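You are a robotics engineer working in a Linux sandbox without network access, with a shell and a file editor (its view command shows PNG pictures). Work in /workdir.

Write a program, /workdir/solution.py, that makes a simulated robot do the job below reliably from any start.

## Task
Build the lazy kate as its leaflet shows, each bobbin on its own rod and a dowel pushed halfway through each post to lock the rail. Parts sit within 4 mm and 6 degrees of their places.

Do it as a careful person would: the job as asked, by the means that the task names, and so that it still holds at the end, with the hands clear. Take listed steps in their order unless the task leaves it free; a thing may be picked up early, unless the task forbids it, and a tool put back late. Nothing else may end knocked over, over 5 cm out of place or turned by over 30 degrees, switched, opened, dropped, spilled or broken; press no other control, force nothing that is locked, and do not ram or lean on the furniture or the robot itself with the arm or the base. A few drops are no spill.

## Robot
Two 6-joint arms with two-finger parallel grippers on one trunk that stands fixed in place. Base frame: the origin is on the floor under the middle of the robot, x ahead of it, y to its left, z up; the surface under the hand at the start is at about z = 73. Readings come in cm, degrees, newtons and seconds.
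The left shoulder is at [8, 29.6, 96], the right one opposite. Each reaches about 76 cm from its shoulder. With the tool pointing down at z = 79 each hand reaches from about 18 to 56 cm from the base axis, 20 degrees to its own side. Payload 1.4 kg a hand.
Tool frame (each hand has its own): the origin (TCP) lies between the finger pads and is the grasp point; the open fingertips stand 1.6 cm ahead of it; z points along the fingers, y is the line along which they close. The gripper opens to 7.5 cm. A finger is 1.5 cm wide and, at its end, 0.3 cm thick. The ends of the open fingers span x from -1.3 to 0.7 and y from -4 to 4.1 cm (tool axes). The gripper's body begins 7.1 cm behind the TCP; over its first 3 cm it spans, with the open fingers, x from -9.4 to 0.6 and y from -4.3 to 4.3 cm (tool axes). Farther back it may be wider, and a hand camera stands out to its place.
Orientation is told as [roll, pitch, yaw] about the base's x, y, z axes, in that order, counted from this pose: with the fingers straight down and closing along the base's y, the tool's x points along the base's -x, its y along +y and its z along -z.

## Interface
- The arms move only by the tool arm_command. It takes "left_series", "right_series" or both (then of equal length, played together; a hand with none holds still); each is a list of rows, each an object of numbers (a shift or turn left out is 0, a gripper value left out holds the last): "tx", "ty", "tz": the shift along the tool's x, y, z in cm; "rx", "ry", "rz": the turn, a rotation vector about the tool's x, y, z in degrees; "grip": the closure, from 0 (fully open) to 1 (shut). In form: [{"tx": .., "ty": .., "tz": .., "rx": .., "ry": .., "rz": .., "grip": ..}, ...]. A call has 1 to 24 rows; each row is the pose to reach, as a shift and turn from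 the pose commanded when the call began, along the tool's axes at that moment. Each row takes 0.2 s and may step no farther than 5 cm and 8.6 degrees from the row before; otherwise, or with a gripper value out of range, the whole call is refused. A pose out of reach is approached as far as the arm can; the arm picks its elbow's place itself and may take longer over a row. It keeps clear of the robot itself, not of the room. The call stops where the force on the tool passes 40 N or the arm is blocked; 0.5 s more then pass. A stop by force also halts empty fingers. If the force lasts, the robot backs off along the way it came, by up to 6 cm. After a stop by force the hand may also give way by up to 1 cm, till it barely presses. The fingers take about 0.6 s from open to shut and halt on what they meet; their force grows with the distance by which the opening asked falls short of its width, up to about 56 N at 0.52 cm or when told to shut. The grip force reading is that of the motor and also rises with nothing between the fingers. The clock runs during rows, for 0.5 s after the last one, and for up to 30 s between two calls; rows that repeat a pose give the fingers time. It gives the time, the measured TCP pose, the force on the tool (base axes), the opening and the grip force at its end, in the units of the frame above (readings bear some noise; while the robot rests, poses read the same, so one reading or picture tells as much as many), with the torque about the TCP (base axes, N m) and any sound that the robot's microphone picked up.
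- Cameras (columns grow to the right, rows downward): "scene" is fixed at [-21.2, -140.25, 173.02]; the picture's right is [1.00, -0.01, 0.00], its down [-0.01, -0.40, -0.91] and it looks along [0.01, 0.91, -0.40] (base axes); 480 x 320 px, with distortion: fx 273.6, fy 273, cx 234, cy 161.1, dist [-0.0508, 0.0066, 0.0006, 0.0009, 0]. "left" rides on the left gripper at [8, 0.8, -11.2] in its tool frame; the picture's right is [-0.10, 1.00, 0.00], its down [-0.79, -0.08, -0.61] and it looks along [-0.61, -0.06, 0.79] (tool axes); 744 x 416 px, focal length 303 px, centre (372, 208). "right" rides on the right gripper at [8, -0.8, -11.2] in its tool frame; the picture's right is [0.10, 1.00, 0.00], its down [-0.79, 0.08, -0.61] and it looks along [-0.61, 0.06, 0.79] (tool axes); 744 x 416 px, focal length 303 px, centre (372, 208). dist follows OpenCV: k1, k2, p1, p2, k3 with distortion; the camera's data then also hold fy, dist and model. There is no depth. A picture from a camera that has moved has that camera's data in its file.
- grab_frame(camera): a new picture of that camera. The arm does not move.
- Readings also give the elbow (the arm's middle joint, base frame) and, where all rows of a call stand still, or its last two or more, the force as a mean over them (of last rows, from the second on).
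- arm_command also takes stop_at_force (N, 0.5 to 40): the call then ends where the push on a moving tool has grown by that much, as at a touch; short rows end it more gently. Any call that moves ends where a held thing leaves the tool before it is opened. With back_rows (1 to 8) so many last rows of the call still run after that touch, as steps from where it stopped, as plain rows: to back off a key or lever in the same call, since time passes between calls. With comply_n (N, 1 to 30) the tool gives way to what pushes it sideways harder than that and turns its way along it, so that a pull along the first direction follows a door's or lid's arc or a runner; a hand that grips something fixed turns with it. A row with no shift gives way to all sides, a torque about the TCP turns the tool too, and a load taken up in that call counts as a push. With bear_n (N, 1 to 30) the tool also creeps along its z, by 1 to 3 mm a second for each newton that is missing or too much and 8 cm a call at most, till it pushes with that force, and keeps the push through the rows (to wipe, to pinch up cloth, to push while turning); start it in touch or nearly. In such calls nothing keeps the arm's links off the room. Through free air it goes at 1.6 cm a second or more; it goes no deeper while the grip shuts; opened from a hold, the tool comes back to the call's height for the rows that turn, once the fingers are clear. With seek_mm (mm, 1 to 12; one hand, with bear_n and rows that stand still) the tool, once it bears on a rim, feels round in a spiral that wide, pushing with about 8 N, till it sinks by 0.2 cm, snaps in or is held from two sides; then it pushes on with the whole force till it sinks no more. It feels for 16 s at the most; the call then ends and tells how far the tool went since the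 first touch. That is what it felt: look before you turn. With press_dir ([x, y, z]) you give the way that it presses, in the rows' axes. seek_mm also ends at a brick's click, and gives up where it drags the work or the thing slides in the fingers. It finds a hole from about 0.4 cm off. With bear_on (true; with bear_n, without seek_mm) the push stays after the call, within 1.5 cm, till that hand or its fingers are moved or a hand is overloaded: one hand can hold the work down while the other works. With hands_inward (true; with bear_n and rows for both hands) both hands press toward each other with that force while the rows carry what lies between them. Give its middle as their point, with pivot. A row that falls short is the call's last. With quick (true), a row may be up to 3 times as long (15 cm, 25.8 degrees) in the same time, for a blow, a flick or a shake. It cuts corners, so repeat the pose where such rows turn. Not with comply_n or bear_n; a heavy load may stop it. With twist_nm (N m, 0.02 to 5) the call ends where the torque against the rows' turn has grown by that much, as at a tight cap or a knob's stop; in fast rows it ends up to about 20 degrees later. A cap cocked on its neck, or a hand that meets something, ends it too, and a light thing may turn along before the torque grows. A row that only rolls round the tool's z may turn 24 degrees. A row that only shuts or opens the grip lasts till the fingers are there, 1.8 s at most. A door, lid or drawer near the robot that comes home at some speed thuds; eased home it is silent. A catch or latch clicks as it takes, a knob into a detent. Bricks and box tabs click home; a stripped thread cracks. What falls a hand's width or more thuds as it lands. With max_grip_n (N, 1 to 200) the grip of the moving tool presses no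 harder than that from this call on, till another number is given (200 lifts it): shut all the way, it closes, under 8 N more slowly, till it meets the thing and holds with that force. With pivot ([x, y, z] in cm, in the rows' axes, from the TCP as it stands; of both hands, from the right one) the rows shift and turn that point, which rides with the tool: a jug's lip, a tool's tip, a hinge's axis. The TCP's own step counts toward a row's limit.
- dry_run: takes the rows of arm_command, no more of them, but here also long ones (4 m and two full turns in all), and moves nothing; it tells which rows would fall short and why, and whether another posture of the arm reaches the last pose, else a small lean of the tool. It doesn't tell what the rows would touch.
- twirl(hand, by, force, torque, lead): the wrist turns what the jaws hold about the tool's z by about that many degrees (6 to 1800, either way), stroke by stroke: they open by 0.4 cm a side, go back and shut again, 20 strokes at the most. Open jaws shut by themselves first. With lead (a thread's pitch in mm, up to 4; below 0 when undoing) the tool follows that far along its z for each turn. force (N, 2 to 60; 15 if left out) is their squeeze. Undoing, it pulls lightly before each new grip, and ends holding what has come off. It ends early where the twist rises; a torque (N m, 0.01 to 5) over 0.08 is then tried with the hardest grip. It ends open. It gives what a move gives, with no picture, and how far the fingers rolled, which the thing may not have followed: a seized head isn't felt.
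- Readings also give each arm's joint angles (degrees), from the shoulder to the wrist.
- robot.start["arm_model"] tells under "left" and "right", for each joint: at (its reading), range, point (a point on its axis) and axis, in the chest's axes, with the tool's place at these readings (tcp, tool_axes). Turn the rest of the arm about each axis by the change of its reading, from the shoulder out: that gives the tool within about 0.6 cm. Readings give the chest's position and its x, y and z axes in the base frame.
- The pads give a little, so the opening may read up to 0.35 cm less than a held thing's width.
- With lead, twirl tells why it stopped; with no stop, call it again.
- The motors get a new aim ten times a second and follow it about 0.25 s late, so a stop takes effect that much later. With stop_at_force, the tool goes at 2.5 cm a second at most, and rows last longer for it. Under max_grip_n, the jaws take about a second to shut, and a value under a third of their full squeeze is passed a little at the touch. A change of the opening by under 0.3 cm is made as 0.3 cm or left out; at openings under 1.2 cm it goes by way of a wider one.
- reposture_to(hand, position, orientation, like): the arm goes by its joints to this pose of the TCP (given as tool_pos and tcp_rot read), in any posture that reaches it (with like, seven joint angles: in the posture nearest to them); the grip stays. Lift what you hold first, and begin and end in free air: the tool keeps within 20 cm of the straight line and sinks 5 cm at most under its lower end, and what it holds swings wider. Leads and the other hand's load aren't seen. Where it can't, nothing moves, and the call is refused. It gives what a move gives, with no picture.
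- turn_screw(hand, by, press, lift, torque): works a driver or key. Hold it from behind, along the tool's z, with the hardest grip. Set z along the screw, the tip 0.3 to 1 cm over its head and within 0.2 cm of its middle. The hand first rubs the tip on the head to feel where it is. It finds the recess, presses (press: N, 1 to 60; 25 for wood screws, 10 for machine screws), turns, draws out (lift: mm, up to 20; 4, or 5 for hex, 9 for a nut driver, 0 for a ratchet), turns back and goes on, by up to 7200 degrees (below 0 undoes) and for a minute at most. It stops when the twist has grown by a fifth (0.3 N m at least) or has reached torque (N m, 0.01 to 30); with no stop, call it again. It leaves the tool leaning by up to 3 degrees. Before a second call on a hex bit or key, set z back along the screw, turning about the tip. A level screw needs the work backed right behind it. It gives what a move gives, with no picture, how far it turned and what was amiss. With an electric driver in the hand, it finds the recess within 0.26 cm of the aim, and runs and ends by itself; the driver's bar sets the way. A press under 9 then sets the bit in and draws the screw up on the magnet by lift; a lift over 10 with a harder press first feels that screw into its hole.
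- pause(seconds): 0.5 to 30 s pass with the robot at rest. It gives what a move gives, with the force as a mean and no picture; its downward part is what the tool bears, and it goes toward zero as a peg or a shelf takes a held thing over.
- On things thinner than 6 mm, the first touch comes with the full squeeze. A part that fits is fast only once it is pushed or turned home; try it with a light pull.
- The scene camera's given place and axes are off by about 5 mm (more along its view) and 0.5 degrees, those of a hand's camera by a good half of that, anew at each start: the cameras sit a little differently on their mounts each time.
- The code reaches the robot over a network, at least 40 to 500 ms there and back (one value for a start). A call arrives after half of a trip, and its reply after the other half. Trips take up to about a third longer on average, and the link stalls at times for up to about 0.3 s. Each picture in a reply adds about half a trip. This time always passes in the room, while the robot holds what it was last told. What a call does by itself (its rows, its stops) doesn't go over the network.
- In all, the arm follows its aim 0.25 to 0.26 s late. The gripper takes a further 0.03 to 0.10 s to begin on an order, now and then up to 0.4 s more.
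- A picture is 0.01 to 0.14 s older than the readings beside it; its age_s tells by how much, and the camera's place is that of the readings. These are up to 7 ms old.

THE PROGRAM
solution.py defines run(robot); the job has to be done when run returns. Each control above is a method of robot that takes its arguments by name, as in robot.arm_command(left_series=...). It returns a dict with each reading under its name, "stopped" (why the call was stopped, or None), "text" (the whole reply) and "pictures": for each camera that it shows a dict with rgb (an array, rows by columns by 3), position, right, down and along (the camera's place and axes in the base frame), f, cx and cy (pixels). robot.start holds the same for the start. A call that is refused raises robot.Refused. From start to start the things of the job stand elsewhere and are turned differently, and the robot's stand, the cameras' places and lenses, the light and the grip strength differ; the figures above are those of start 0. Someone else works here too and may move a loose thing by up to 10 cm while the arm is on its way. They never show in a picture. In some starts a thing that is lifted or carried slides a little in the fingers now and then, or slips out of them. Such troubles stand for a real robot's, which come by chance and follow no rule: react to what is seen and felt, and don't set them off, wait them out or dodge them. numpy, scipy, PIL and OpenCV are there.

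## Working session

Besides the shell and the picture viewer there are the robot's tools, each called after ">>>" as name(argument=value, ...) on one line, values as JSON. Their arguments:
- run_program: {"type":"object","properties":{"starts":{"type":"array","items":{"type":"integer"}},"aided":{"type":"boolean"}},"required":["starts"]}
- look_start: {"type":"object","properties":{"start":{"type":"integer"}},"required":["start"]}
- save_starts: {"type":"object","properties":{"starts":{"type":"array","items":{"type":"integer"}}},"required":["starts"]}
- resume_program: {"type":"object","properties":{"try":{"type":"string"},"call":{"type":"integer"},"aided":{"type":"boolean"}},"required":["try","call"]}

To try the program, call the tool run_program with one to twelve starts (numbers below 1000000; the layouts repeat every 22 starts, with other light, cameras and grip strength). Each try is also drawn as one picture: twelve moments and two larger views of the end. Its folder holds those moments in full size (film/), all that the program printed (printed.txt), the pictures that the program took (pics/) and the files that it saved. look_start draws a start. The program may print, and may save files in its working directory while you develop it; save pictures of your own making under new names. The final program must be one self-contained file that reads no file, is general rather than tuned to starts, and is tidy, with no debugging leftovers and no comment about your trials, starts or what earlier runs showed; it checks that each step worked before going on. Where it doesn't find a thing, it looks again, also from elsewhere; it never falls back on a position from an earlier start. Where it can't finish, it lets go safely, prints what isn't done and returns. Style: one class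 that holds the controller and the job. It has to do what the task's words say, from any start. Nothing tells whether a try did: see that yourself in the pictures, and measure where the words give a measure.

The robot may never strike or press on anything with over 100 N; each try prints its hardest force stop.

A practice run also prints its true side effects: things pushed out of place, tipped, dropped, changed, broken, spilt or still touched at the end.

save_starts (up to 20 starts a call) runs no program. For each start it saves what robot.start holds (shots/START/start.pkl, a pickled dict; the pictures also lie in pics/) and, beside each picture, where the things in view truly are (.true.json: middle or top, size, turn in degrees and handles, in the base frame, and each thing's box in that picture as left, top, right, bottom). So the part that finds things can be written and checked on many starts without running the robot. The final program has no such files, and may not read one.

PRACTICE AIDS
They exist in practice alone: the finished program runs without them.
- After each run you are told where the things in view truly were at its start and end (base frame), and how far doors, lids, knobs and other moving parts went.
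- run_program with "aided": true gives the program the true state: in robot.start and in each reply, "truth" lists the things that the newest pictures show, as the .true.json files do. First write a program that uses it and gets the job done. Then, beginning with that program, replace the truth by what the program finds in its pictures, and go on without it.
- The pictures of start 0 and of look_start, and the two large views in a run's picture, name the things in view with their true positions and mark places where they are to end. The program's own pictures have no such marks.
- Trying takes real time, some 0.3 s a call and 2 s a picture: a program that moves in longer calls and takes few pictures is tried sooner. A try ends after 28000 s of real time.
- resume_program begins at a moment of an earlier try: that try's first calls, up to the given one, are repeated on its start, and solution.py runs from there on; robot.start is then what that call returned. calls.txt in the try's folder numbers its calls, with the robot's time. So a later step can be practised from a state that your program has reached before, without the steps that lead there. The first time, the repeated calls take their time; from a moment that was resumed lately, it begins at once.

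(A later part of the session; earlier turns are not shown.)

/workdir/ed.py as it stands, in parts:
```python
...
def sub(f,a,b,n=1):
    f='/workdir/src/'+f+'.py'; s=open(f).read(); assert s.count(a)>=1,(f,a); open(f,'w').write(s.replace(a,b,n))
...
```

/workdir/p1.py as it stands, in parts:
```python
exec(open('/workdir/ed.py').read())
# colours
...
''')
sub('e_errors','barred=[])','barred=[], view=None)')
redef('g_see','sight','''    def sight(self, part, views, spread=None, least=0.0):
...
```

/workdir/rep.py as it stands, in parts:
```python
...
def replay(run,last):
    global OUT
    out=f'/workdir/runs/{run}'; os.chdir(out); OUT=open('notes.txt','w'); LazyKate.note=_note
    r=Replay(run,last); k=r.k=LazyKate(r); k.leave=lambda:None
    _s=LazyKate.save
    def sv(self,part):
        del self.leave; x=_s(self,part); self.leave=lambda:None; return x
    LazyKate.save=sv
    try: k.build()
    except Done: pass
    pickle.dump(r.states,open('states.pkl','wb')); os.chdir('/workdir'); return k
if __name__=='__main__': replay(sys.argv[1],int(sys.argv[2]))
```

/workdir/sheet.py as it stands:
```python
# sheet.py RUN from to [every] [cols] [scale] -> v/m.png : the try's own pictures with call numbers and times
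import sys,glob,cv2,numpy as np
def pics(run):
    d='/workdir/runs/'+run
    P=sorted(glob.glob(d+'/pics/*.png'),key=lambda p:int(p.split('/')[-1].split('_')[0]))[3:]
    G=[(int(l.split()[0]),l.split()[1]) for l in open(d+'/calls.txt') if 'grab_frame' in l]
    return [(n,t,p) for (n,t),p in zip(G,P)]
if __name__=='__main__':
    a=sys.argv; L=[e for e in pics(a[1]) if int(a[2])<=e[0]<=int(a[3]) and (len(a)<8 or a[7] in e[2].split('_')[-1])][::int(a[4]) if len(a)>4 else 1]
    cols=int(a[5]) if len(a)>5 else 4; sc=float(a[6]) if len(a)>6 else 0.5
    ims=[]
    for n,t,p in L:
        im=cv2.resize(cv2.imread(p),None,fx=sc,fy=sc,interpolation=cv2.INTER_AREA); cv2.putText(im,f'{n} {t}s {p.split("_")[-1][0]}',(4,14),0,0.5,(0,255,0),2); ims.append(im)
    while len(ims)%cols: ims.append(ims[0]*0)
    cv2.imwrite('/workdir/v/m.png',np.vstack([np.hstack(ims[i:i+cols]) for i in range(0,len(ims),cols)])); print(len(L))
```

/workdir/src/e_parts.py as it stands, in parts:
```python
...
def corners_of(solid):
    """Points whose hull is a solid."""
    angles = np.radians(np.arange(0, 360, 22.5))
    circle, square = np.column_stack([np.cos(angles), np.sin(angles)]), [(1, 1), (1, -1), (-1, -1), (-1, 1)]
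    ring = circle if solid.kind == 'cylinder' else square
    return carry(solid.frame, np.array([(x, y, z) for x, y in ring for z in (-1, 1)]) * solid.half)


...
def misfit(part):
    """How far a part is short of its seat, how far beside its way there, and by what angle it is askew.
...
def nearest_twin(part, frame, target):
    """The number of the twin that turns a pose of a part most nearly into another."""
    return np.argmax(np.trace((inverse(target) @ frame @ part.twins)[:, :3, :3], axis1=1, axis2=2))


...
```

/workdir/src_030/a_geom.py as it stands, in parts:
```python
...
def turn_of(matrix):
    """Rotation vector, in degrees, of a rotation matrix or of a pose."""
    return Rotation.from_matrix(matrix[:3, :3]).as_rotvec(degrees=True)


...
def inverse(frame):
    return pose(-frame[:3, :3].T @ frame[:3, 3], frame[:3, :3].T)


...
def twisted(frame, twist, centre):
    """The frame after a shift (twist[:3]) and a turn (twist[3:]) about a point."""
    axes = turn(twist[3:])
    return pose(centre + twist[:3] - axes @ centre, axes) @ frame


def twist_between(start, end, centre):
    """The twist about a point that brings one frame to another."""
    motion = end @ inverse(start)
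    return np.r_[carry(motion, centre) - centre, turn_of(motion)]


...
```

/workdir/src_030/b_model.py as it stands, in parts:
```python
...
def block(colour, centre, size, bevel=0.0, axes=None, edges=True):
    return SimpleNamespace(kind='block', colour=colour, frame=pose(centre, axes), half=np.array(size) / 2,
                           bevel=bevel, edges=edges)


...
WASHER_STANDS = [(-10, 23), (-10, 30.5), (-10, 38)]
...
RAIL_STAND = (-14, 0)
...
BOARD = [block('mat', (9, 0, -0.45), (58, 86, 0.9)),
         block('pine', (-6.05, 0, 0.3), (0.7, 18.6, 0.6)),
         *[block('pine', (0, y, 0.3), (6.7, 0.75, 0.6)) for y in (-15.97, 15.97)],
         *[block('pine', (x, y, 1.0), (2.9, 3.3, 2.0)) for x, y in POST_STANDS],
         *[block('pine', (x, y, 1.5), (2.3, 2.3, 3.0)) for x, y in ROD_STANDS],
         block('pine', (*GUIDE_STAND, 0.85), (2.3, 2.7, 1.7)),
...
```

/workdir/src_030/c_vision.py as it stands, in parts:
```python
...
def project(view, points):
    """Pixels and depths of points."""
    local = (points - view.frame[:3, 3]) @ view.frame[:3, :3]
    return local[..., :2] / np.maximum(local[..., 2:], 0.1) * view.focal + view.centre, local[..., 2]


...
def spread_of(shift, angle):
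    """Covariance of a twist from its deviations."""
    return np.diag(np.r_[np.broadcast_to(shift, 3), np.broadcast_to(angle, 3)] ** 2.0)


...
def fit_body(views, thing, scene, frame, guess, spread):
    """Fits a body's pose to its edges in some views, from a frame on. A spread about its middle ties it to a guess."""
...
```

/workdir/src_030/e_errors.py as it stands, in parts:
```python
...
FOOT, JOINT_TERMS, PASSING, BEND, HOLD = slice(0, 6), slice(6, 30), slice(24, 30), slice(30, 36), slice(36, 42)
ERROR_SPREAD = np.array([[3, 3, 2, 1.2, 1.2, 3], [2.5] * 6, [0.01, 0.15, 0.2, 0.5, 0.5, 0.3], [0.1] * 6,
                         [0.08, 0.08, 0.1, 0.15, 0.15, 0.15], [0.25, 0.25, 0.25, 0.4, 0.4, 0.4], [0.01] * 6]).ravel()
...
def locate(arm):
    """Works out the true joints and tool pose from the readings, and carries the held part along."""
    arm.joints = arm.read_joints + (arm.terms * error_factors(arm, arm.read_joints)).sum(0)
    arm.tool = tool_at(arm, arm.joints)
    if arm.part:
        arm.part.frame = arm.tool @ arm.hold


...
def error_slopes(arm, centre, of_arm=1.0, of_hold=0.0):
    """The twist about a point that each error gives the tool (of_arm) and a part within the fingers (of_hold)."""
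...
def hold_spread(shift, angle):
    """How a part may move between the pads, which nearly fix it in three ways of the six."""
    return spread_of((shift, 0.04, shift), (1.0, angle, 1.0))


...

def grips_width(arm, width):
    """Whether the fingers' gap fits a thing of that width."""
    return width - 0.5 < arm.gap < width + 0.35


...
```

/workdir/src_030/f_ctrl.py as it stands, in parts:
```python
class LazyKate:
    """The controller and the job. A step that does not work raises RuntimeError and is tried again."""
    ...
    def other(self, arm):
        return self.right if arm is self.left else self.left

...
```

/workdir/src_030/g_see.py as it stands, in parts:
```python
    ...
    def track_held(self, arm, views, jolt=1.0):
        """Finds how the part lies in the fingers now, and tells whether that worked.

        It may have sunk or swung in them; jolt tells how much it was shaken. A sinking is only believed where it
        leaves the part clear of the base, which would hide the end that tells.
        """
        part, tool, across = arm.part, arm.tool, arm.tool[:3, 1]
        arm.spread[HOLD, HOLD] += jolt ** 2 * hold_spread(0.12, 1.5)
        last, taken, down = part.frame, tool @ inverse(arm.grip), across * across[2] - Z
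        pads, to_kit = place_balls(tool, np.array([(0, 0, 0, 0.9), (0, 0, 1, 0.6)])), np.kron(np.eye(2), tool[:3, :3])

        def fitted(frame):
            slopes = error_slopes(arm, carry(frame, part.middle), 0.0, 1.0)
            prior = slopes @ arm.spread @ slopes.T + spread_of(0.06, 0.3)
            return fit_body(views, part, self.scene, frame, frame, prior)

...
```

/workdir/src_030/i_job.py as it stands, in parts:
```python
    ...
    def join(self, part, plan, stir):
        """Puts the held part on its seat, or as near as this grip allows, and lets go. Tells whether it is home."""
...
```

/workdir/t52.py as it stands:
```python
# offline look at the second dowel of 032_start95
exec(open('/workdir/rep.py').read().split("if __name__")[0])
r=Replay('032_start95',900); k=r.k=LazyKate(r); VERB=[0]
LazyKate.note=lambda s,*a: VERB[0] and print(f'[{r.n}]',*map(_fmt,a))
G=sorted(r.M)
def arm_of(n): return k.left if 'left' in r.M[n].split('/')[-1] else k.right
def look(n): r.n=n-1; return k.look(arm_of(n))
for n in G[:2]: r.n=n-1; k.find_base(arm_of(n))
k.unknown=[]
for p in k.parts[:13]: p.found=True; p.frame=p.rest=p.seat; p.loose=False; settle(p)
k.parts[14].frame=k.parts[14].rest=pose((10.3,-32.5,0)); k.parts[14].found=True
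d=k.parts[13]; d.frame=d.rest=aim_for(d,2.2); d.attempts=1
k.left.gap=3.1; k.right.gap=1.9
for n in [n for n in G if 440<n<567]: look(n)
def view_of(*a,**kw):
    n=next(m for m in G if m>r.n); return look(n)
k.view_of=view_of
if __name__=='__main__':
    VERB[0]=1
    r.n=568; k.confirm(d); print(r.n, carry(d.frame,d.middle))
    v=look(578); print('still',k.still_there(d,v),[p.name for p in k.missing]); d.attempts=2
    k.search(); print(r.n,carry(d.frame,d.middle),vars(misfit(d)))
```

```bash
cd /workdir && cat > t54.py <<'EOF'
import glob,re,numpy as np
for d in sorted(glob.glob('runs/03[13]_start*')):
    L=open(d+'/notes.txt').read().split('\n')
    i=[k for k,l in enumerate(L) if 'STEP' in l]
    S=L[i[0]:i[1]]
    tz=[l for l in S if 'PLAN' in l][0].split('toolz')[1][:20]
    w=[re.findall(r'-?\d+\.\d*',l.split('[',2)[2])[5] for l in S if 'witness' in l]
    an=[l.split()[4] for l in S if 'anchor left' in l][-7:]
    wt=[l.split('tool=')[1][:22] for l in S if ' right n=' in l][-1]
    print(d[-11:],tz,'yaw',' '.join(w[:5]),'| own',' '.join(an),'|',wt,'seek',sum('seek_mm' in l for l in S))
print('--- after seeks')
for d in sorted(glob.glob('runs/03[13]_start*')):
    L=open(d+'/notes.txt').read().split('\n'); name=''
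    for k,l in enumerate(L):
        if 'STEP' in l: name=l.split()[2]
        if 'seek_mm' in l:
            b=[x for x in L[:k] if 'OFF' in x][-1]; a=[x for x in L[k:] if 'OFF' in x][:2]
            print(d[-11:],name,' > '.join(' '.join(re.findall(r'=(-?[\d.]+)',x)[:3]) for x in [b]+a))
EOF
python t54.py
```

```text
031_start81  [ 0.77  0.   -0.64] yaw -1.81 -2.03 -1.11 -1.36 -1.54 | own 27 64 81 83 110 118 142 | [ -3.86 -31.62  14.93] seek 0
031_start82  [ 0.87  0.   -0.5 ] yaw -1.67 -1.02 -0.97 -1.78 -1.11 | own 66 40 48 45 54 72 68 | [ -8.57 -30.25  14.78] seek 0
031_start83  [ 0.5   0.   -0.87] yaw 0.09 -0.01 -0.22 -0.34 -0.47 | own 195 113 133 139 158 149 191 | [ -3.69 -33.12  14.88] seek 0
031_start84  [ 0.77  0.   -0.64] yaw -0.15 0.48 0.22 1.1 1.08 | own 135 43 45 70 96 103 122 | [  1.63 -29.38  18.98] seek 0
031_start85  [ 0.87  0.   -0.5 ] yaw -0.97 -0.9 0.13 0.27 -0.61 | own 0 22 20 21 38 35 66 | [  0.18 -34.72  15.4 ] seek 1
031_start86  [ 0.64  0.   -0.77] yaw -0.61 -0.6 -0.46 -0.42 0.19 | own 145 46 88 93 107 115 140 | [ -8.54 -30.39  14.52] seek 0
031_start87  [ 0.77  0.   -0.64] yaw -0.34 -0.4 0.07 -0.2 0.3 | own 45 47 71 75 88 84 162 | [  0.04 -34.43  14.55] seek 1
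031_start88  [ 0.64  0.   -0.77] yaw 0.92 0.43 0.21 0.15 0.18 | own 154 53 92 94 124 124 146 | [ -4.07 -33.2   14.88] seek 0
031_start89  [ 0.77  0.   -0.64] yaw -0.14 -0.19 -0.05 0.06 0.25 | own 152 54 82 110 135 145 164 | [ -3.9  -32.54  14.75] seek 0
031_start90  [ 0.77  0.   -0.64] yaw -0.56 -0.55 -0.45 -0.56 -0.44 | own 60 64 83 91 109 112 134 | [ -3.92 -32.01  14.56] seek 1
031_start91  [ 0.64  0.   -0.77] yaw -0.71 -0.26 -0.05 -0.51 -0.56 | own 161 36 93 96 129 131 151 | [ -0.29 -35.07  15.13] seek 0
031_start92  [ 0.5   0.   -0.87] yaw 0.1 0.1 -0.3 -0.38 -0.5 | own 121 138 152 151 156 148 179 | [ -3.47 -32.14  14.47] seek 0
33_start100  [ 0.5   0.   -0.87] yaw 0.36 0.18 0.12 0.02 0.11 | own 171 168 170 166 172 160 213 | [ -3.65 -33.13  14.83] seek 0
33_start104  [ 0.87  0.   -0.5 ] yaw -3.29 -2.47 -2.18 -1.95 -2.26 | own 50 48 49 81 84 74 141 | [ -8.84 -30.99  14.63] seek 1
033_start95  [ 0.77  0.   -0.64] yaw -0.06 -0.71 -0.76 -0.68 0.19 | own 141 32 60 84 96 112 138 | [ -3.84 -32.32  15.17] seek 0
--- after seeks
031_start81 rod 1.72 0.14 0.44 > -0.02 0.25 0.27 > -0.02 0.14 0.34
031_start81 rod 1.69 0.09 1.32 > -0.07 0.16 2.98 > -0.06 0.12 0.68
031_start82 rod 1.77 0.14 0.42 > 0.03 0.24 0.64 > 0.02 0.21 0.53
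031_start82 guide 1.44 0.03 0.50 > 0.01 0.13 4.87 > 0.08 0.15 0.92
031_start83 rod 1.71 0.24 1.11 > -0.02 0.31 0.18 > 0.01 0.34 2.15
031_start84 post 1.59 0.20 1.38 > -0.02 0.21 1.67 > -0.03 0.10 0.69
031_start84 rod 1.68 0.09 0.61 > -0.03 0.30 0.80 > -0.03 0.21 0.95
031_start84 peg 1.49 0.07 0.79 > 0.05 0.07 1.07 > 0.05 0.10 0.35
031_start85 post 1.58 0.04 0.34 > 0.34 0.17 0.66 > 0.08 0.12 0.30
031_start85 post 1.58 0.04 0.29 > -0.03 0.03 0.76 > -0.02 0.04 0.69
031_start85 rod 1.73 0.15 0.23 > -0.02 0.18 0.94 > -0.02 0.11 0.08
031_start85 peg 1.51 0.09 0.72 > 0.07 0.10 1.79 > 0.06 0.12 0.95
031_start86 rod 1.73 0.13 0.67 > -0.08 0.40 5.16 > -0.06 0.42 3.83
031_start87 post 1.62 0.21 0.78 > 0.00 0.17 1.53 > -0.01 0.06 0.31
031_start87 rod 1.75 0.39 1.98 > 0.15 0.40 1.95 > 0.02 0.17 0.18
031_start88 post 1.50 0.12 0.73 > -0.14 0.12 0.49 > -0.07 0.09 0.64
031_start88 rod 1.75 0.29 1.49 > -0.03 0.26 3.16 > 0.02 0.28 1.16
031_start88 rod 1.78 0.71 5.26 > 0.13 0.48 3.98 > 0.08 0.08 0.28
031_start88 guide 1.47 0.07 0.29 > 0.09 0.03 0.49 > 0.11 0.04 0.53
031_start89 rod 1.72 0.30 1.72 > -0.02 0.44 2.95 > -0.02 0.14 0.71
031_start89 rod 1.72 0.12 0.50 > -0.05 0.11 2.87 > -0.04 0.16 0.69
031_start89 peg 1.53 0.04 0.49 > 0.07 0.01 0.67 > 0.07 0.06 0.39
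031_start90 post 1.62 0.16 0.67 > -0.01 0.06 0.72 > -0.01 0.03 0.27
031_start90 post 1.73 0.08 0.94 > 0.08 0.14 2.01 > 0.04 0.09 1.26
031_start90 rod 1.65 0.11 0.63 > -0.09 0.13 2.33 > -0.07 0.13 0.22
031_start91 rod 1.74 0.17 0.76 > 0.03 0.10 0.70 > 0.02 0.07 0.42
031_start91 rod 1.78 0.18 0.25 > -0.03 0.37 4.02 > -0.03 0.10 0.23
031_start91 peg 1.54 0.10 0.22 > 0.12 0.18 6.73 > 0.09 0.22 0.40
031_start91 guide 1.50 0.08 0.34 > 0.06 0.08 0.48 > 0.05 0.11 0.37
031_start92 post 1.67 0.06 0.91 > 0.08 0.43 3.65 > 0.04 0.05 0.98
031_start92 rod 1.75 0.28 0.62 > 0.01 0.45 4.35 > -0.02 0.07 0.50
031_start92 rod 1.74 0.26 1.27 > 0.31 0.46 2.70 > 0.00 0.19 0.56
33_start100 guide 1.42 0.13 1.26 > 0.06 0.08 2.41 > 0.10 0.10 0.18
33_start104 post 1.75 0.10 0.56 > 0.33 0.17 0.93 > 0.26 0.08 0.50
33_start104 rod 1.62 0.10 0.72 > -0.15 0.14 0.83 > -0.16 0.13 0.55
33_start104 peg 1.48 0.22 4.75 > 0.04 0.12 5.29 > 0.04 0.06 0.75
33_start104 guide 1.54 0.10 0.74 > 0.09 0.08 2.18 > 0.13 0.09 0.54
033_start95 peg 1.51 0.10 1.26 > 0.06 0.09 1.73 > 0.06 0.07 0.45
```

```bash
cd /workdir && grep -v "^$" src/b_model.py | sed -n 18,90p; python sheet.py 032_start104 150 900 17 6 0.33
```

```text
    half = np.r_[np.broadcast_to(size, 2), 0] / 2
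    return SimpleNamespace(kind='slot' if np.ndim(size) else 'bore', colour='hole', frame=pose(centre, axes),
                           half=half, bevel=0.0, edges=True)
def body(name, solids, frame=None):
    return SimpleNamespace(name=name, solids=solids, frame=np.eye(4) if frame is None else frame)
def without(things, unwanted):
    return [thing for thing in things if not any(thing is other for other in unwanted)]
FLIP = turn((180, 0, 0))
BASE_TOP, TABLE_TOP = 2.4, -0.9
ROW_X = 1.2
POST_Y = 12.8
ROD_Y = 7.0
CROSS_HOLE = 14.7
GUIDE_HOLE = (-3.7, -3.5)
PEG_HOLE = (-3.5, 10.0)
POST_STANDS = [(0, 26), (0, 35)]
ROD_STANDS = [(10, 24), (10, 30.5), (10, 37)]
WASHER_STANDS = [(-10, 23), (-10, 30.5), (-10, 38)]
DOWEL_STANDS = [(-12.5, -24), (-12.5, -30)]
GUIDE_STAND = (10, -37)
PEG_STAND = (-11, -37)
RAIL_STAND = (-14, 0)
BASE = [block('pine', (0, 0, 1.2), (11.2, 31, 2.4)),
        *[hole((ROW_X, y, BASE_TOP), (1.42, 1.82)) for y in (-POST_Y, POST_Y)],
        *[hole((ROW_X, y, BASE_TOP), 0.78) for y in (-ROD_Y, 0, ROD_Y)],
        hole((*GUIDE_HOLE, BASE_TOP), (0.83, 1.23)), hole((*PEG_HOLE, BASE_TOP), 1.03)]
BOARD = [block('mat', (9, 0, -0.45), (58, 86, 0.9)),
         block('pine', (-6.05, 0, 0.3), (0.7, 18.6, 0.6)),
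         *[block('pine', (0, y, 0.3), (6.7, 0.75, 0.6)) for y in (-15.97, 15.97)],
         *[block('pine', (x, y, 1.0), (2.9, 3.3, 2.0)) for x, y in POST_STANDS],
         *[block('pine', (x, y, 1.5), (2.3, 2.3, 3.0)) for x, y in ROD_STANDS],
         block('pine', (*GUIDE_STAND, 0.85), (2.3, 2.7, 1.7)),
         block('pine', (*PEG_STAND, 0.85), (2.5, 2.5, 1.7)), hole((*PEG_STAND, 1.7), 1.1),
         *[block('pine', (x + dx, y, 0.72), (0.8, 1.9, 1.44), edges=False) for x, y in DOWEL_STANDS for dx in (-2, 2)],
         *[block('pine', (x, y, 0.4), (2.2, 2.2, 0.8), edges=False) for x, y in WASHER_STANDS],
         *[block('pine', (RAIL_STAND[0], y, 0.4), (3.6, 0.8, 0.8), edges=False) for y in (-10, 10)]]
POST = [block('walnut', (0, 0, 0.9), (1.4, 1.8, 1.8)), block('walnut', (0, 0, 7.4), (2.38, 2.78, 11.2), 0.15),
        block('walnut', (0, 0, 14.6), (1.42, 1.8, 3.2), 0.03), block('walnut', (0, 0, 16.3), (1.05, 1.45, 0.2), 0.02),
        *[hole((0.7 * side, 0, CROSS_HOLE), 0.78, turn((0, 90 * side, 0))) for side in (-1, 1)]]
ROD = [cylinder('steel', (0, 0, 7.5), 0.78, 15, 0.2)]
WASHER = [cylinder('leather', (0, 0, 0.25), 4.18, 0.5), hole((0, 0, 0.5), 0.95), hole((0, 0, 0), 0.95, FLIP)]
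DOWEL = [cylinder('cherry', (0, 0, 3.2), 0.7, 6.4, 0.1)]
RAIL = [block('pine', (0, 0, 0.6), (3, 30, 1.2)),
        *[hole((0, y, z), size, axes) for z, axes in ((1.2, None), (0, FLIP)) for y, size in
          ((-POST_Y, (1.49, 1.88)), (-ROD_Y, 1.06), (0, 1.06), (ROD_Y, 1.06), (POST_Y, (1.49, 1.88)))]]
GUIDE = [block('maple', (0, 0, 0.75), (0.8, 1.2, 1.5)), block('maple', (0, 0, 4.05), (1.38, 1.8, 5.1), 0.15),
         cylinder('ring', (0, 0, 7.55), 1.8, 0.25, axes=turn((0, 90, 0)), edges=False)]
PEG = [cylinder('black', (0, 0, 0.8), 0.97, 1.6, 0.1), cylinder('black', (0, 0, 2.15), 1.38, 1.3, 0.1),
       cylinder('black', (0, 0, 3.7), 2.18, 2.0, 0.3)]
def bobbin_shape(colour):
    return [cylinder('maple', (0, 0, 0.25), 5.58, 0.5), cylinder(colour, (0, 0, 5), 4.82, 9, 0.5),
            cylinder('maple', (0, 0, 9.75), 5.58, 0.5), hole((0, 0, 10), 0.85), hole((0, 0, 0), 0.85, FLIP)]
TABLE = [block('table', (18.5, 0, -2.4), (79, 126, 3), edges=False),
         block('room', (0, 75, 30), (120, 20, 80), edges=False)]
LEAFLET = [block('paper', (28.1, 0, 13.25), (0.6, 42, 32.6), axes=turn((0, 35.6, 0)), edges=False)]
TRUNK = [block('black', (1, 0, 70), (26, 92, 40)), block('black', (-2, 0, 120), (10, 10, 70)),
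         *[cylinder('black', (7, y, 94), 10.4, 12) for y in (-30, 30)]]
KIT_GUESS = (44, 3, 73.9)
LOOSE_HEIGHT = 11.0
20
```

View /workdir/v/m.png

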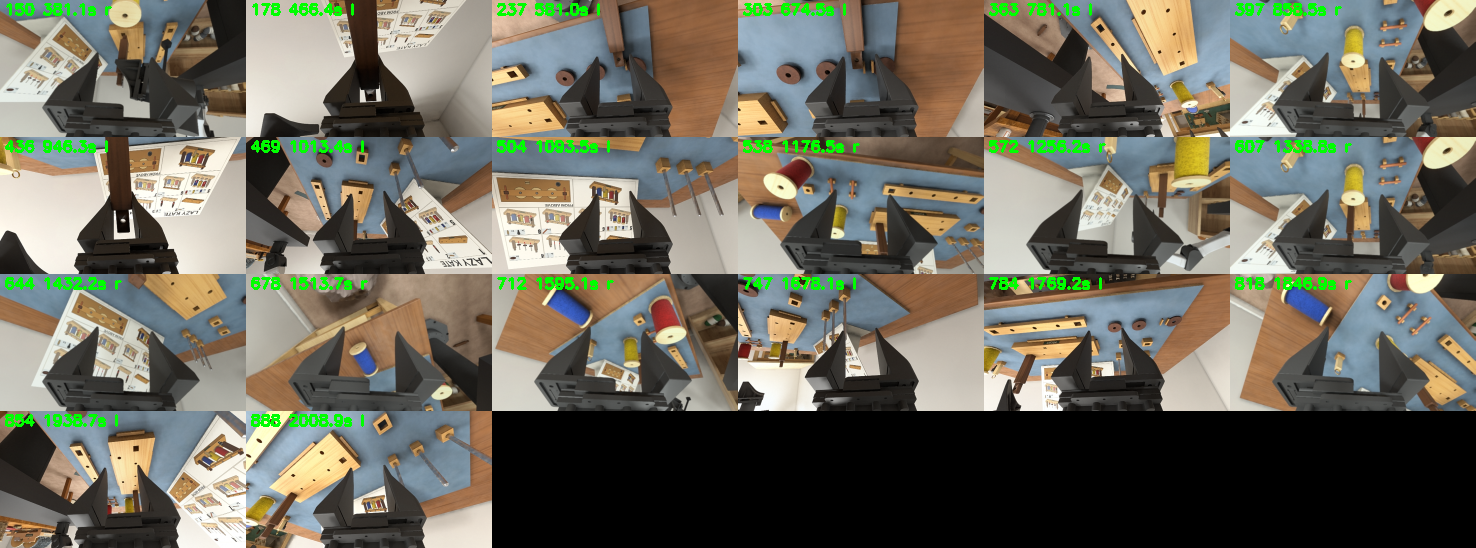

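```bash
cd /workdir && cat > t55.py <<'EOF'
exec(open('/workdir/rep.py').read().split("if __name__")[0])
_obs=LazyKate.observe
def obs(self,arm,*a):
    _obs(self,arm,*a); p=arm.part
    off=twist_between(inverse(arm.grip),arm.hold,np.zeros(3)); inpart=off[3:]@arm.hold[:3,:3]
    sl=error_slopes(arm,p.frame[:3,3],1,1); C=sl@arm.spread@sl.T
    v=self.other(arm).view; f=fit_body([v],p,self.scene,p.frame,p.frame,spread_of((.3,.05,.05),(.5,.5,10)))
    print(self.robot.n,'hold',off,'yaw in part %.2f'%inpart[2],'sd foot',np.sqrt(np.diag(C))[[0,1,2,5]],'free witness yaw %.1f'%twist_between(p.frame,f.frame,p.frame[:3,3])[5],'h %.2f'%misfit(p).height)
LazyKate.observe=obs
replay(sys.argv[1],int(sys.argv[2]))
EOF
python t55.py 032_start104 82; grep -n -A45 "^def fit_body" src/c_vision.py | head -75
```

```text
31 hold [-0.13 -0.02 -0.13  1.09 -0.46  0.86] yaw in part -1.37 sd foot [0.08 0.08 0.08 1.35] free witness yaw -3.5 h 5.98
34 hold [-0.16  0.   -0.11  1.8  -0.53  1.24] yaw in part -2.18 sd foot [0.07 0.06 0.07 1.26] free witness yaw -3.1 h 3.71
37 hold [-0.17  0.01 -0.11  2.14 -0.47  1.42] yaw in part -2.57 sd foot [0.07 0.06 0.06 1.17] free witness yaw -2.9 h 2.46
40 hold [-0.19  0.02 -0.11  2.42 -0.5   1.61] yaw in part -2.90 sd foot [0.06 0.06 0.06 1.09] free witness yaw -2.6 h 2.30
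43 hold [-0.13 -0.03 -0.22  2.56  1.56  1.77] yaw in part -3.11 sd foot [0.07 0.06 0.07 1.3 ] free witness yaw -2.6 h 1.79
46 hold [-0.29  0.04 -0.27  3.69  4.68  2.41] yaw in part -4.40 sd foot [0.08 0.07 0.07 1.42] free witness yaw -2.6 h 1.83
49 hold [-0.31  0.01 -0.22  3.66  5.27  2.24] yaw in part -4.29 sd foot [0.07 0.07 0.07 1.38] free witness yaw -0.5 h 3.09
52 hold [-0.34 -0.02 -0.24  3.96  5.23  2.36] yaw in part -4.60 sd foot [0.07 0.07 0.06 1.3 ] free witness yaw -1.6 h 3.77
55 hold [-0.34 -0.03 -0.23  4.08  5.28  2.44] yaw in part -4.75 sd foot [0.06 0.06 0.06 1.19] free witness yaw -1.3 h 2.45
58 hold [-0.34 -0.02 -0.21  4.21  5.23  2.52] yaw in part -4.91 sd foot [0.06 0.06 0.06 1.12] free witness yaw -1.0 h 2.46
62 hold [-0.28 -0.08 -0.32  4.2   6.7   2.4 ] yaw in part -4.84 sd foot [0.07 0.06 0.07 1.32] free witness yaw -1.9 h 1.89
65 hold [-0.24  0.02 -0.23  5.31 11.2   2.79] yaw in part -6.00 sd foot [0.08 0.07 0.07 1.44] free witness yaw -2.5 h 1.67
68 hold [-0.22 -0.02 -0.2   4.76 11.05  2.43] yaw in part -5.34 sd foot [0.06 0.07 0.06 1.37] free witness yaw -0.1 h 2.92
71 hold [-0.23 -0.05 -0.22  4.89 11.02  2.46] yaw in part -5.46 sd foot [0.07 0.07 0.06 1.28] free witness yaw -1.4 h 3.88
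74 hold [-0.22 -0.06 -0.22  5.   11.03  2.54] yaw in part -5.59 sd foot [0.06 0.07 0.06 1.17] free witness yaw -1.4 h 2.52
78 hold [-0.2  -0.09 -0.34  4.88 11.52  2.49] yaw in part -5.47 sd foot [0.07 0.07 0.06 1.33] free witness yaw -1.4 h 1.69
81 hold [-0.31  0.04 -0.25  6.26 14.54  2.98] yaw in part -6.92 sd foot [0.07 0.08 0.07 1.42] free witness yaw -1.7 h 1.68
306:def fit_body(views, thing, scene, frame, guess, spread):
307-    """Fits a body's pose to its edges in some views, from a frame on. A spread about its middle ties it to a guess."""
308-    moved = body(thing.name, thing.solids, frame)
309-    scene = without(scene, [thing]) + [moved]
310-    bars = BARS.get(as_seen(thing.solids[0], frame, Z).colour, PLAIN_BARS)
311-    result = SimpleNamespace(share=0.0, count=0, spread=spread, frame=frame, bars=bars)
312-    for width in (7, 4.5, 3, 2, 2):
313-        sightings = [(view, outline(view, [moved], scene, 3.0)) for view in views]
314-        sightings = [(view, edges) for view, edges in sightings if len(edges.points) > 3]
315-        if not sightings:
316-            break
317-        centre = carry(moved.frame, thing.middle)
318-        offset = twist_between(guess, moved.frame, carry(guess, thing.middle))
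319-        twist, result.spread, agree = fit_twist(sightings, centre, offset, spread, width)
320-        result.frame = moved.frame = twisted(moved.frame, twist, centre)
321-        result.share, result.count = share_found(sightings, agree)
322-    return result
323-
324-
325-def scan_body(views, thing, scene, centre, spread):
326-    """Tries many twists about a point, drawn from a spread. Gives the best pose, if it clearly beats the body's own."""
327-    scene = without(scene, [thing]) + [thing]
328-    sightings = [(view, thinned(outline(view, [thing], scene, 3.0), 130)) for view in views]
329-    sightings = [(view, edges) for view, edges in sightings if len(edges.points) > 3]
330-    if not sightings:
331-        return None
332-    random, best = np.random.default_rng(0), np.zeros(6)
333-    for scale, stride, count in ((1.5, 2.5, 4000), (0.3, 1.5, 600)):
334-        twists = best + random.multivariate_normal(np.zeros(6), spread, count) * random.uniform(0, scale, (count, 1))
335-        twists[:2] = np.zeros(6), best
336-        turns, total = Rotation.from_rotvec(twists[:, 3:], degrees=True).as_matrix(), 0
337-        for view, edges in sightings:
338-            points = (turns @ (edges.points - centre).T).transpose(2, 0, 1) + centre + twists[:, :3]
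339-            total = total + edge_support(view, edges, project(view, points)[0], stride)
340-        winner = np.argmax(total)
341-        best = twists[winner]
342-    return twisted(thing.frame, best, centre) if total[winner] > 1.06 * total[0] + 1 else None
343-
344-
```

```bash
cd /workdir && cat ed.py && cat > t56.py <<'EOF'
exec(open('/workdir/t52.py').read().rsplit("if __name__",1)[0])
ims=[]
for n,(x0,y0,x1,y1) in ((587,(230,0,530,168)),(593,(300,0,600,168)),(601,(300,0,600,168)),(669,(380,0,680,168))):
    v=look(n); im=cv2.imread(r.M[n]); sc=744/(x1-x0); im=cv2.resize(im[y0:y1,x0:x1],(744,416),interpolation=cv2.INTER_CUBIC)
    for so in BOARD[1:4]+[block('pine',(6.05,0,.3),(.7,18.6,.6))]:
        px,dep=project(v,corners_of(so)); h=cv2.convexHull((((px-(x0,y0)+.5)*sc-.5)*8).astype(np.int32)); cv2.polylines(im,[h],True,(0,255,0),1,cv2.LINE_AA,3)
    ims.append(im)
cv2.imwrite('v/m.png',cv2.resize(np.vstack([np.hstack(ims[:2]),np.hstack(ims[2:])]),None,fx=.75,fy=.75,interpolation=cv2.INTER_AREA))
EOF
python t56.py
```

```text
import re
def sub(f,a,b,n=1):
    f='/workdir/src/'+f+'.py'; s=open(f).read(); assert s.count(a)>=1,(f,a); open(f,'w').write(s.replace(a,b,n))
def redef(f,name,new):
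    """replace a whole function or method"""
    f='/workdir/src/'+f+'.py'; s=open(f).read()
    m=re.search(r'^( *)def '+name+r'\(.*?\n(?=\n*(?:\1[^ \n]|[^ \n]|\Z))',s,re.S|re.M); assert m,name
    open(f,'w').write(s[:m.start()]+new.strip('\n')+'\n'+s[m.end():] if new else s[:m.start()]+s[m.end():].lstrip('\n'))
```

View /workdir/v/m.png

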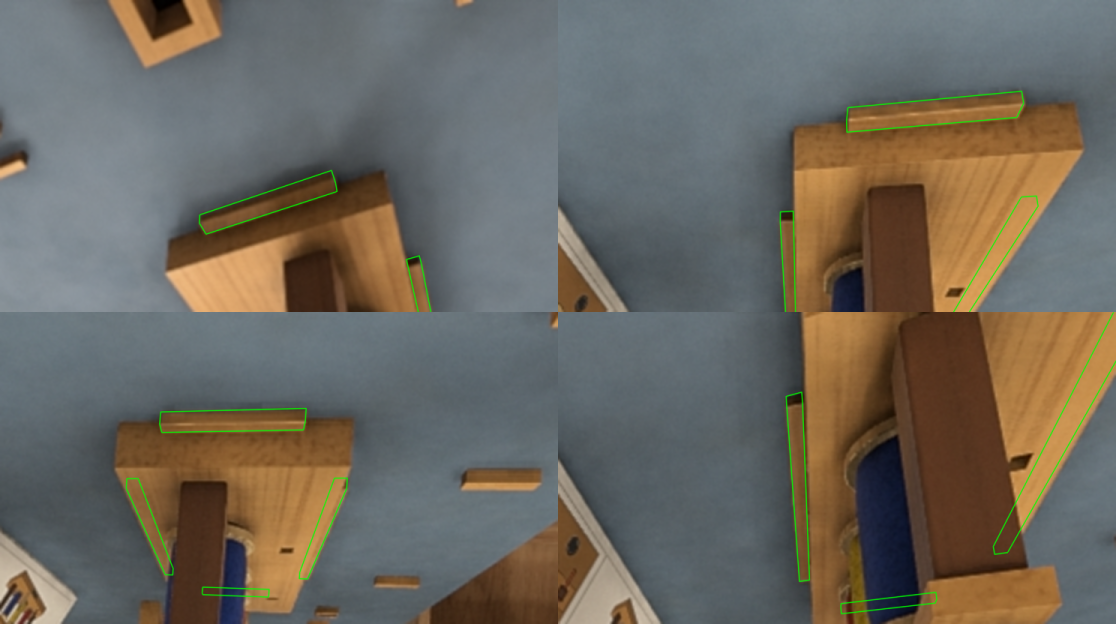

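>>> save_starts(starts=[81,82,83,84,85,86,87,88,89,90,91,92])

```text
shots/81: start.pkl, pics/000_scene.true.json, pics/000_right.true.json, pics/000_left.true.json
shots/82: start.pkl, pics/000_scene.true.json, pics/000_right.true.json, pics/000_left.true.json
shots/83: start.pkl, pics/000_scene.true.json, pics/000_right.true.json, pics/000_left.true.json
shots/84: start.pkl, pics/000_scene.true.json, pics/000_right.true.json, pics/000_left.true.json
shots/85: start.pkl, pics/000_scene.true.json, pics/000_right.true.json, pics/000_left.true.json
shots/86: start.pkl, pics/000_scene.true.json, pics/000_right.true.json, pics/000_left.true.json
shots/87: start.pkl, pics/000_scene.true.json, pics/000_right.true.json, pics/000_left.true.json
shots/88: start.pkl, pics/000_scene.true.json, pics/000_right.true.json, pics/000_left.true.json
shots/89: start.pkl, pics/000_scene.true.json, pics/000_right.true.json, pics/000_left.true.json
shots/90: start.pkl, pics/000_scene.true.json, pics/000_right.true.json, pics/000_left.true.json
shots/91: start.pkl, pics/000_scene.true.json, pics/000_right.true.json, pics/000_left.true.json
shots/92: start.pkl, pics/000_scene.true.json, pics/000_right.true.json, pics/000_left.true.json
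```

```bash
cd /workdir && cat > x8.py <<'EOF'
exec(open('/workdir/ed.py').read())
# rear fence
sub('b_model',"""BOARD = [block('mat', (9, 0, -0.45), (58, 86, 0.9)),
         block('pine', (-6.05, 0, 0.3), (0.7, 18.6, 0.6)),
         *[block('pine', (0, y, 0.3), (6.7, 0.75, 0.6)) for y in (-15.97, 15.97)],
""","""STRIPS = [*[block('pine', (x, 0, 0.3), (0.7, 18.6, 0.6)) for x in (-6.05, 6.05)],
          *[block('pine', (0, y, 0.3), (6.7, 0.75, 0.6)) for y in (-15.97, 15.97)],
          *[block('pine', (RAIL_STAND[0], y, 0.4), (3.6, 0.8, 0.8), edges=False) for y in (-10, 10)]]
BOARD = [block('mat', (9, 0, -0.45), (58, 86, 0.9)), *STRIPS,
""")
sub('b_model',"""for x, y in WASHER_STANDS],
         *[block('pine', (RAIL_STAND[0], y, 0.4), (3.6, 0.8, 0.8), edges=False) for y in (-10, 10)]]""","for x, y in WASHER_STANDS]]")
# hold
sub('e_errors','''def grips_width(''','''def shake_hold(arm, jolt):
    """Allows for the held part having moved. The pads turn a square bar back about its length, so that can't add up."""
    part, keep = arm.part, np.eye(len(ERROR_SPREAD))
    arm.spread[HOLD, HOLD] += jolt ** 2 * hold_spread(0.12, 1.5)
    if part.axis[2] and not part.round:
        keep[-3:, -3:] -= 0.6 * np.outer(arm.hold[:3, 2], arm.hold[:3, 2])
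        off = twist_between(inverse(arm.grip), arm.hold, np.zeros(3))
        arm.hold = twisted(inverse(arm.grip), keep[HOLD, HOLD] @ off, np.zeros(3))
        arm.spread = keep @ arm.spread @ keep.T
        locate(arm)


def grips_width(''')
sub('g_see',"arm.spread[HOLD, HOLD] += jolt ** 2 * hold_spread(0.12, 1.5)","shake_hold(arm, jolt)")
EOF
python x8.py; grep -n "BOARD\[" src/*; sed -i "s#out=f'/workdir/runs/{run}'; os.chdir(out)#out=f'/tmp/rep/{run}'; os.makedirs(out,exist_ok=True); os.chdir(out)#" rep.py
cat > t57.py <<'EOF'
exec(open('/workdir/rep.py').read().split("if __name__")[0])
if sys.argv[1]=='old':
    def shake_hold(arm,jolt): arm.spread[HOLD, HOLD] += jolt ** 2 * hold_spread(0.12, 1.5)
_obs=LazyKate.observe; L=[]
def obs(self,arm,*a):
    _obs(self,arm,*a); p=arm.part; off=twist_between(inverse(arm.grip),arm.hold,np.zeros(3))
    t=turn_of(inverse(p.seat)@p.frame@p.twins[nearest_twin(p,p.frame,p.seat)])
    L.append('%.1f:%.1f/%.1f'%(misfit(p).height,(off[3:]@arm.hold[:3,:3])[2],t[2]))
LazyKate.observe=obs
def stop(*a): raise Done
LazyKate.let_go=stop
_save0=LazyKate.save
for run in sys.argv[2:]:
    L.clear(); LazyKate.save=_save0
    try: replay(run,62)
    except Exception as e: L.append(repr(e)[:40])
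    print(sys.argv[1],run[-11:],' '.join(L))
EOF
R="032_start104 033_start104 031_start81 031_start82 031_start84 031_start85 031_start88 031_start90"; (python t57.py old $R > /tmp/o.log 2>&1 &); python t57.py new $R; sleep 8; cat /tmp/o.log
```

```text
src/h_grasp.py:76:        raised = [body('', BOARD[1:])] + without(things, [self.board, self.table])
new 32_start104 6.0:-0.1/-0.8 3.7:-0.1/1.5 2.4:-0.0/2.3 2.3:-0.0/2.5 1.8:-0.0/3.1 1.8:-0.1/5.8 3.1:-0.1/1.8 3.7:-0.0/3.6 2.4:-0.0/4.3 2.4:-0.0/4.4 1.9:0.0/5.4
new 33_start104 6.0:-0.1/-0.4 3.5:-0.1/0.9 2.2:-0.0/2.1 2.3:-0.0/2.2 1.6:-0.0/2.8 0.1:-0.1/3.0 0.1:-0.1/2.8
new 031_start81 
new 031_start82 5.9:-0.0/-0.7 3.8:-0.0/0.6 2.2:-0.1/0.8 1.1:0.0/0.5 0.1:0.0/-0.7
new 031_start84 6.6:0.0/-0.3 3.7:-0.0/1.2 2.3:-0.0/0.7 0.8:-0.1/0.2 -0.0:-0.2/0.1
new 031_start85 5.9:-0.1/-0.5 3.7:-0.1/0.8 2.3:-0.0/1.1 1.5:-0.0/1.1 0.1:0.7/1.8 0.1:0.3/1.0
Stopped because the left arm did not arrive: None. Not fitted: post, post, rod, rod, rod, washer, washer, washer, yellow bobbin, blue bobbin, red bobbin, rail, dowel, dowel, peg, guide
new 031_start88 
new 031_start90 6.4:-0.0/-0.5 3.6:-0.0/0.6 2.3:-0.0/0.7 1.6:-0.0/0.4 -0.0:-0.1/0.6 -0.0:-0.1/0.9
old 32_start104 6.0:-1.4/-2.1 3.7:-2.2/-0.6 2.5:-2.6/-0.2 2.3:-2.9/-0.4 1.8:-3.1/0.1 1.8:-4.4/1.6 3.1:-4.3/-2.3 3.8:-4.6/-0.9 2.4:-4.8/-0.4 2.5:-4.9/-0.5 1.9:-4.9/0.7
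old 33_start104 6.0:-1.5/-1.7 3.6:-2.1/-1.1 2.3:-2.5/-0.3 2.4:-2.8/-0.6 1.7:-2.9/-0.0 0.3:-3.3/-0.1 0.3:-3.7/-0.8 0.2:-4.4/-1.1
old 031_start81 
old 031_start82 5.9:-0.5/-1.1 3.8:-0.8/-0.2 2.2:-0.0/0.8 0.9:0.6/1.1 0.1:-0.4/-1.1
old 031_start84 6.6:-0.7/-1.0 3.7:-0.3/0.9 2.3:-0.8/-0.1 0.8:-0.1/0.2 -0.0:-0.4/-0.0
old 031_start85 5.9:-0.5/-1.0 3.7:-0.9/-0.0 2.3:-1.0/0.2 1.6:-0.9/0.3 0.1:1.8/2.9 0.0:0.8/1.5
Stopped because the left arm did not arrive: None. Not fitted: post, post, rod, rod, rod, washer, washer, washer, yellow bobbin, blue bobbin, red bobbin, rail, dowel, dowel, peg, guide
old 031_start88 
old 031_start90 6.4:-0.4/-0.9 3.6:-0.5/0.1 2.3:-0.6/0.1 1.6:-0.9/-0.4 -0.0:-1.2/-0.5 -0.0:-1.3/-0.3
```

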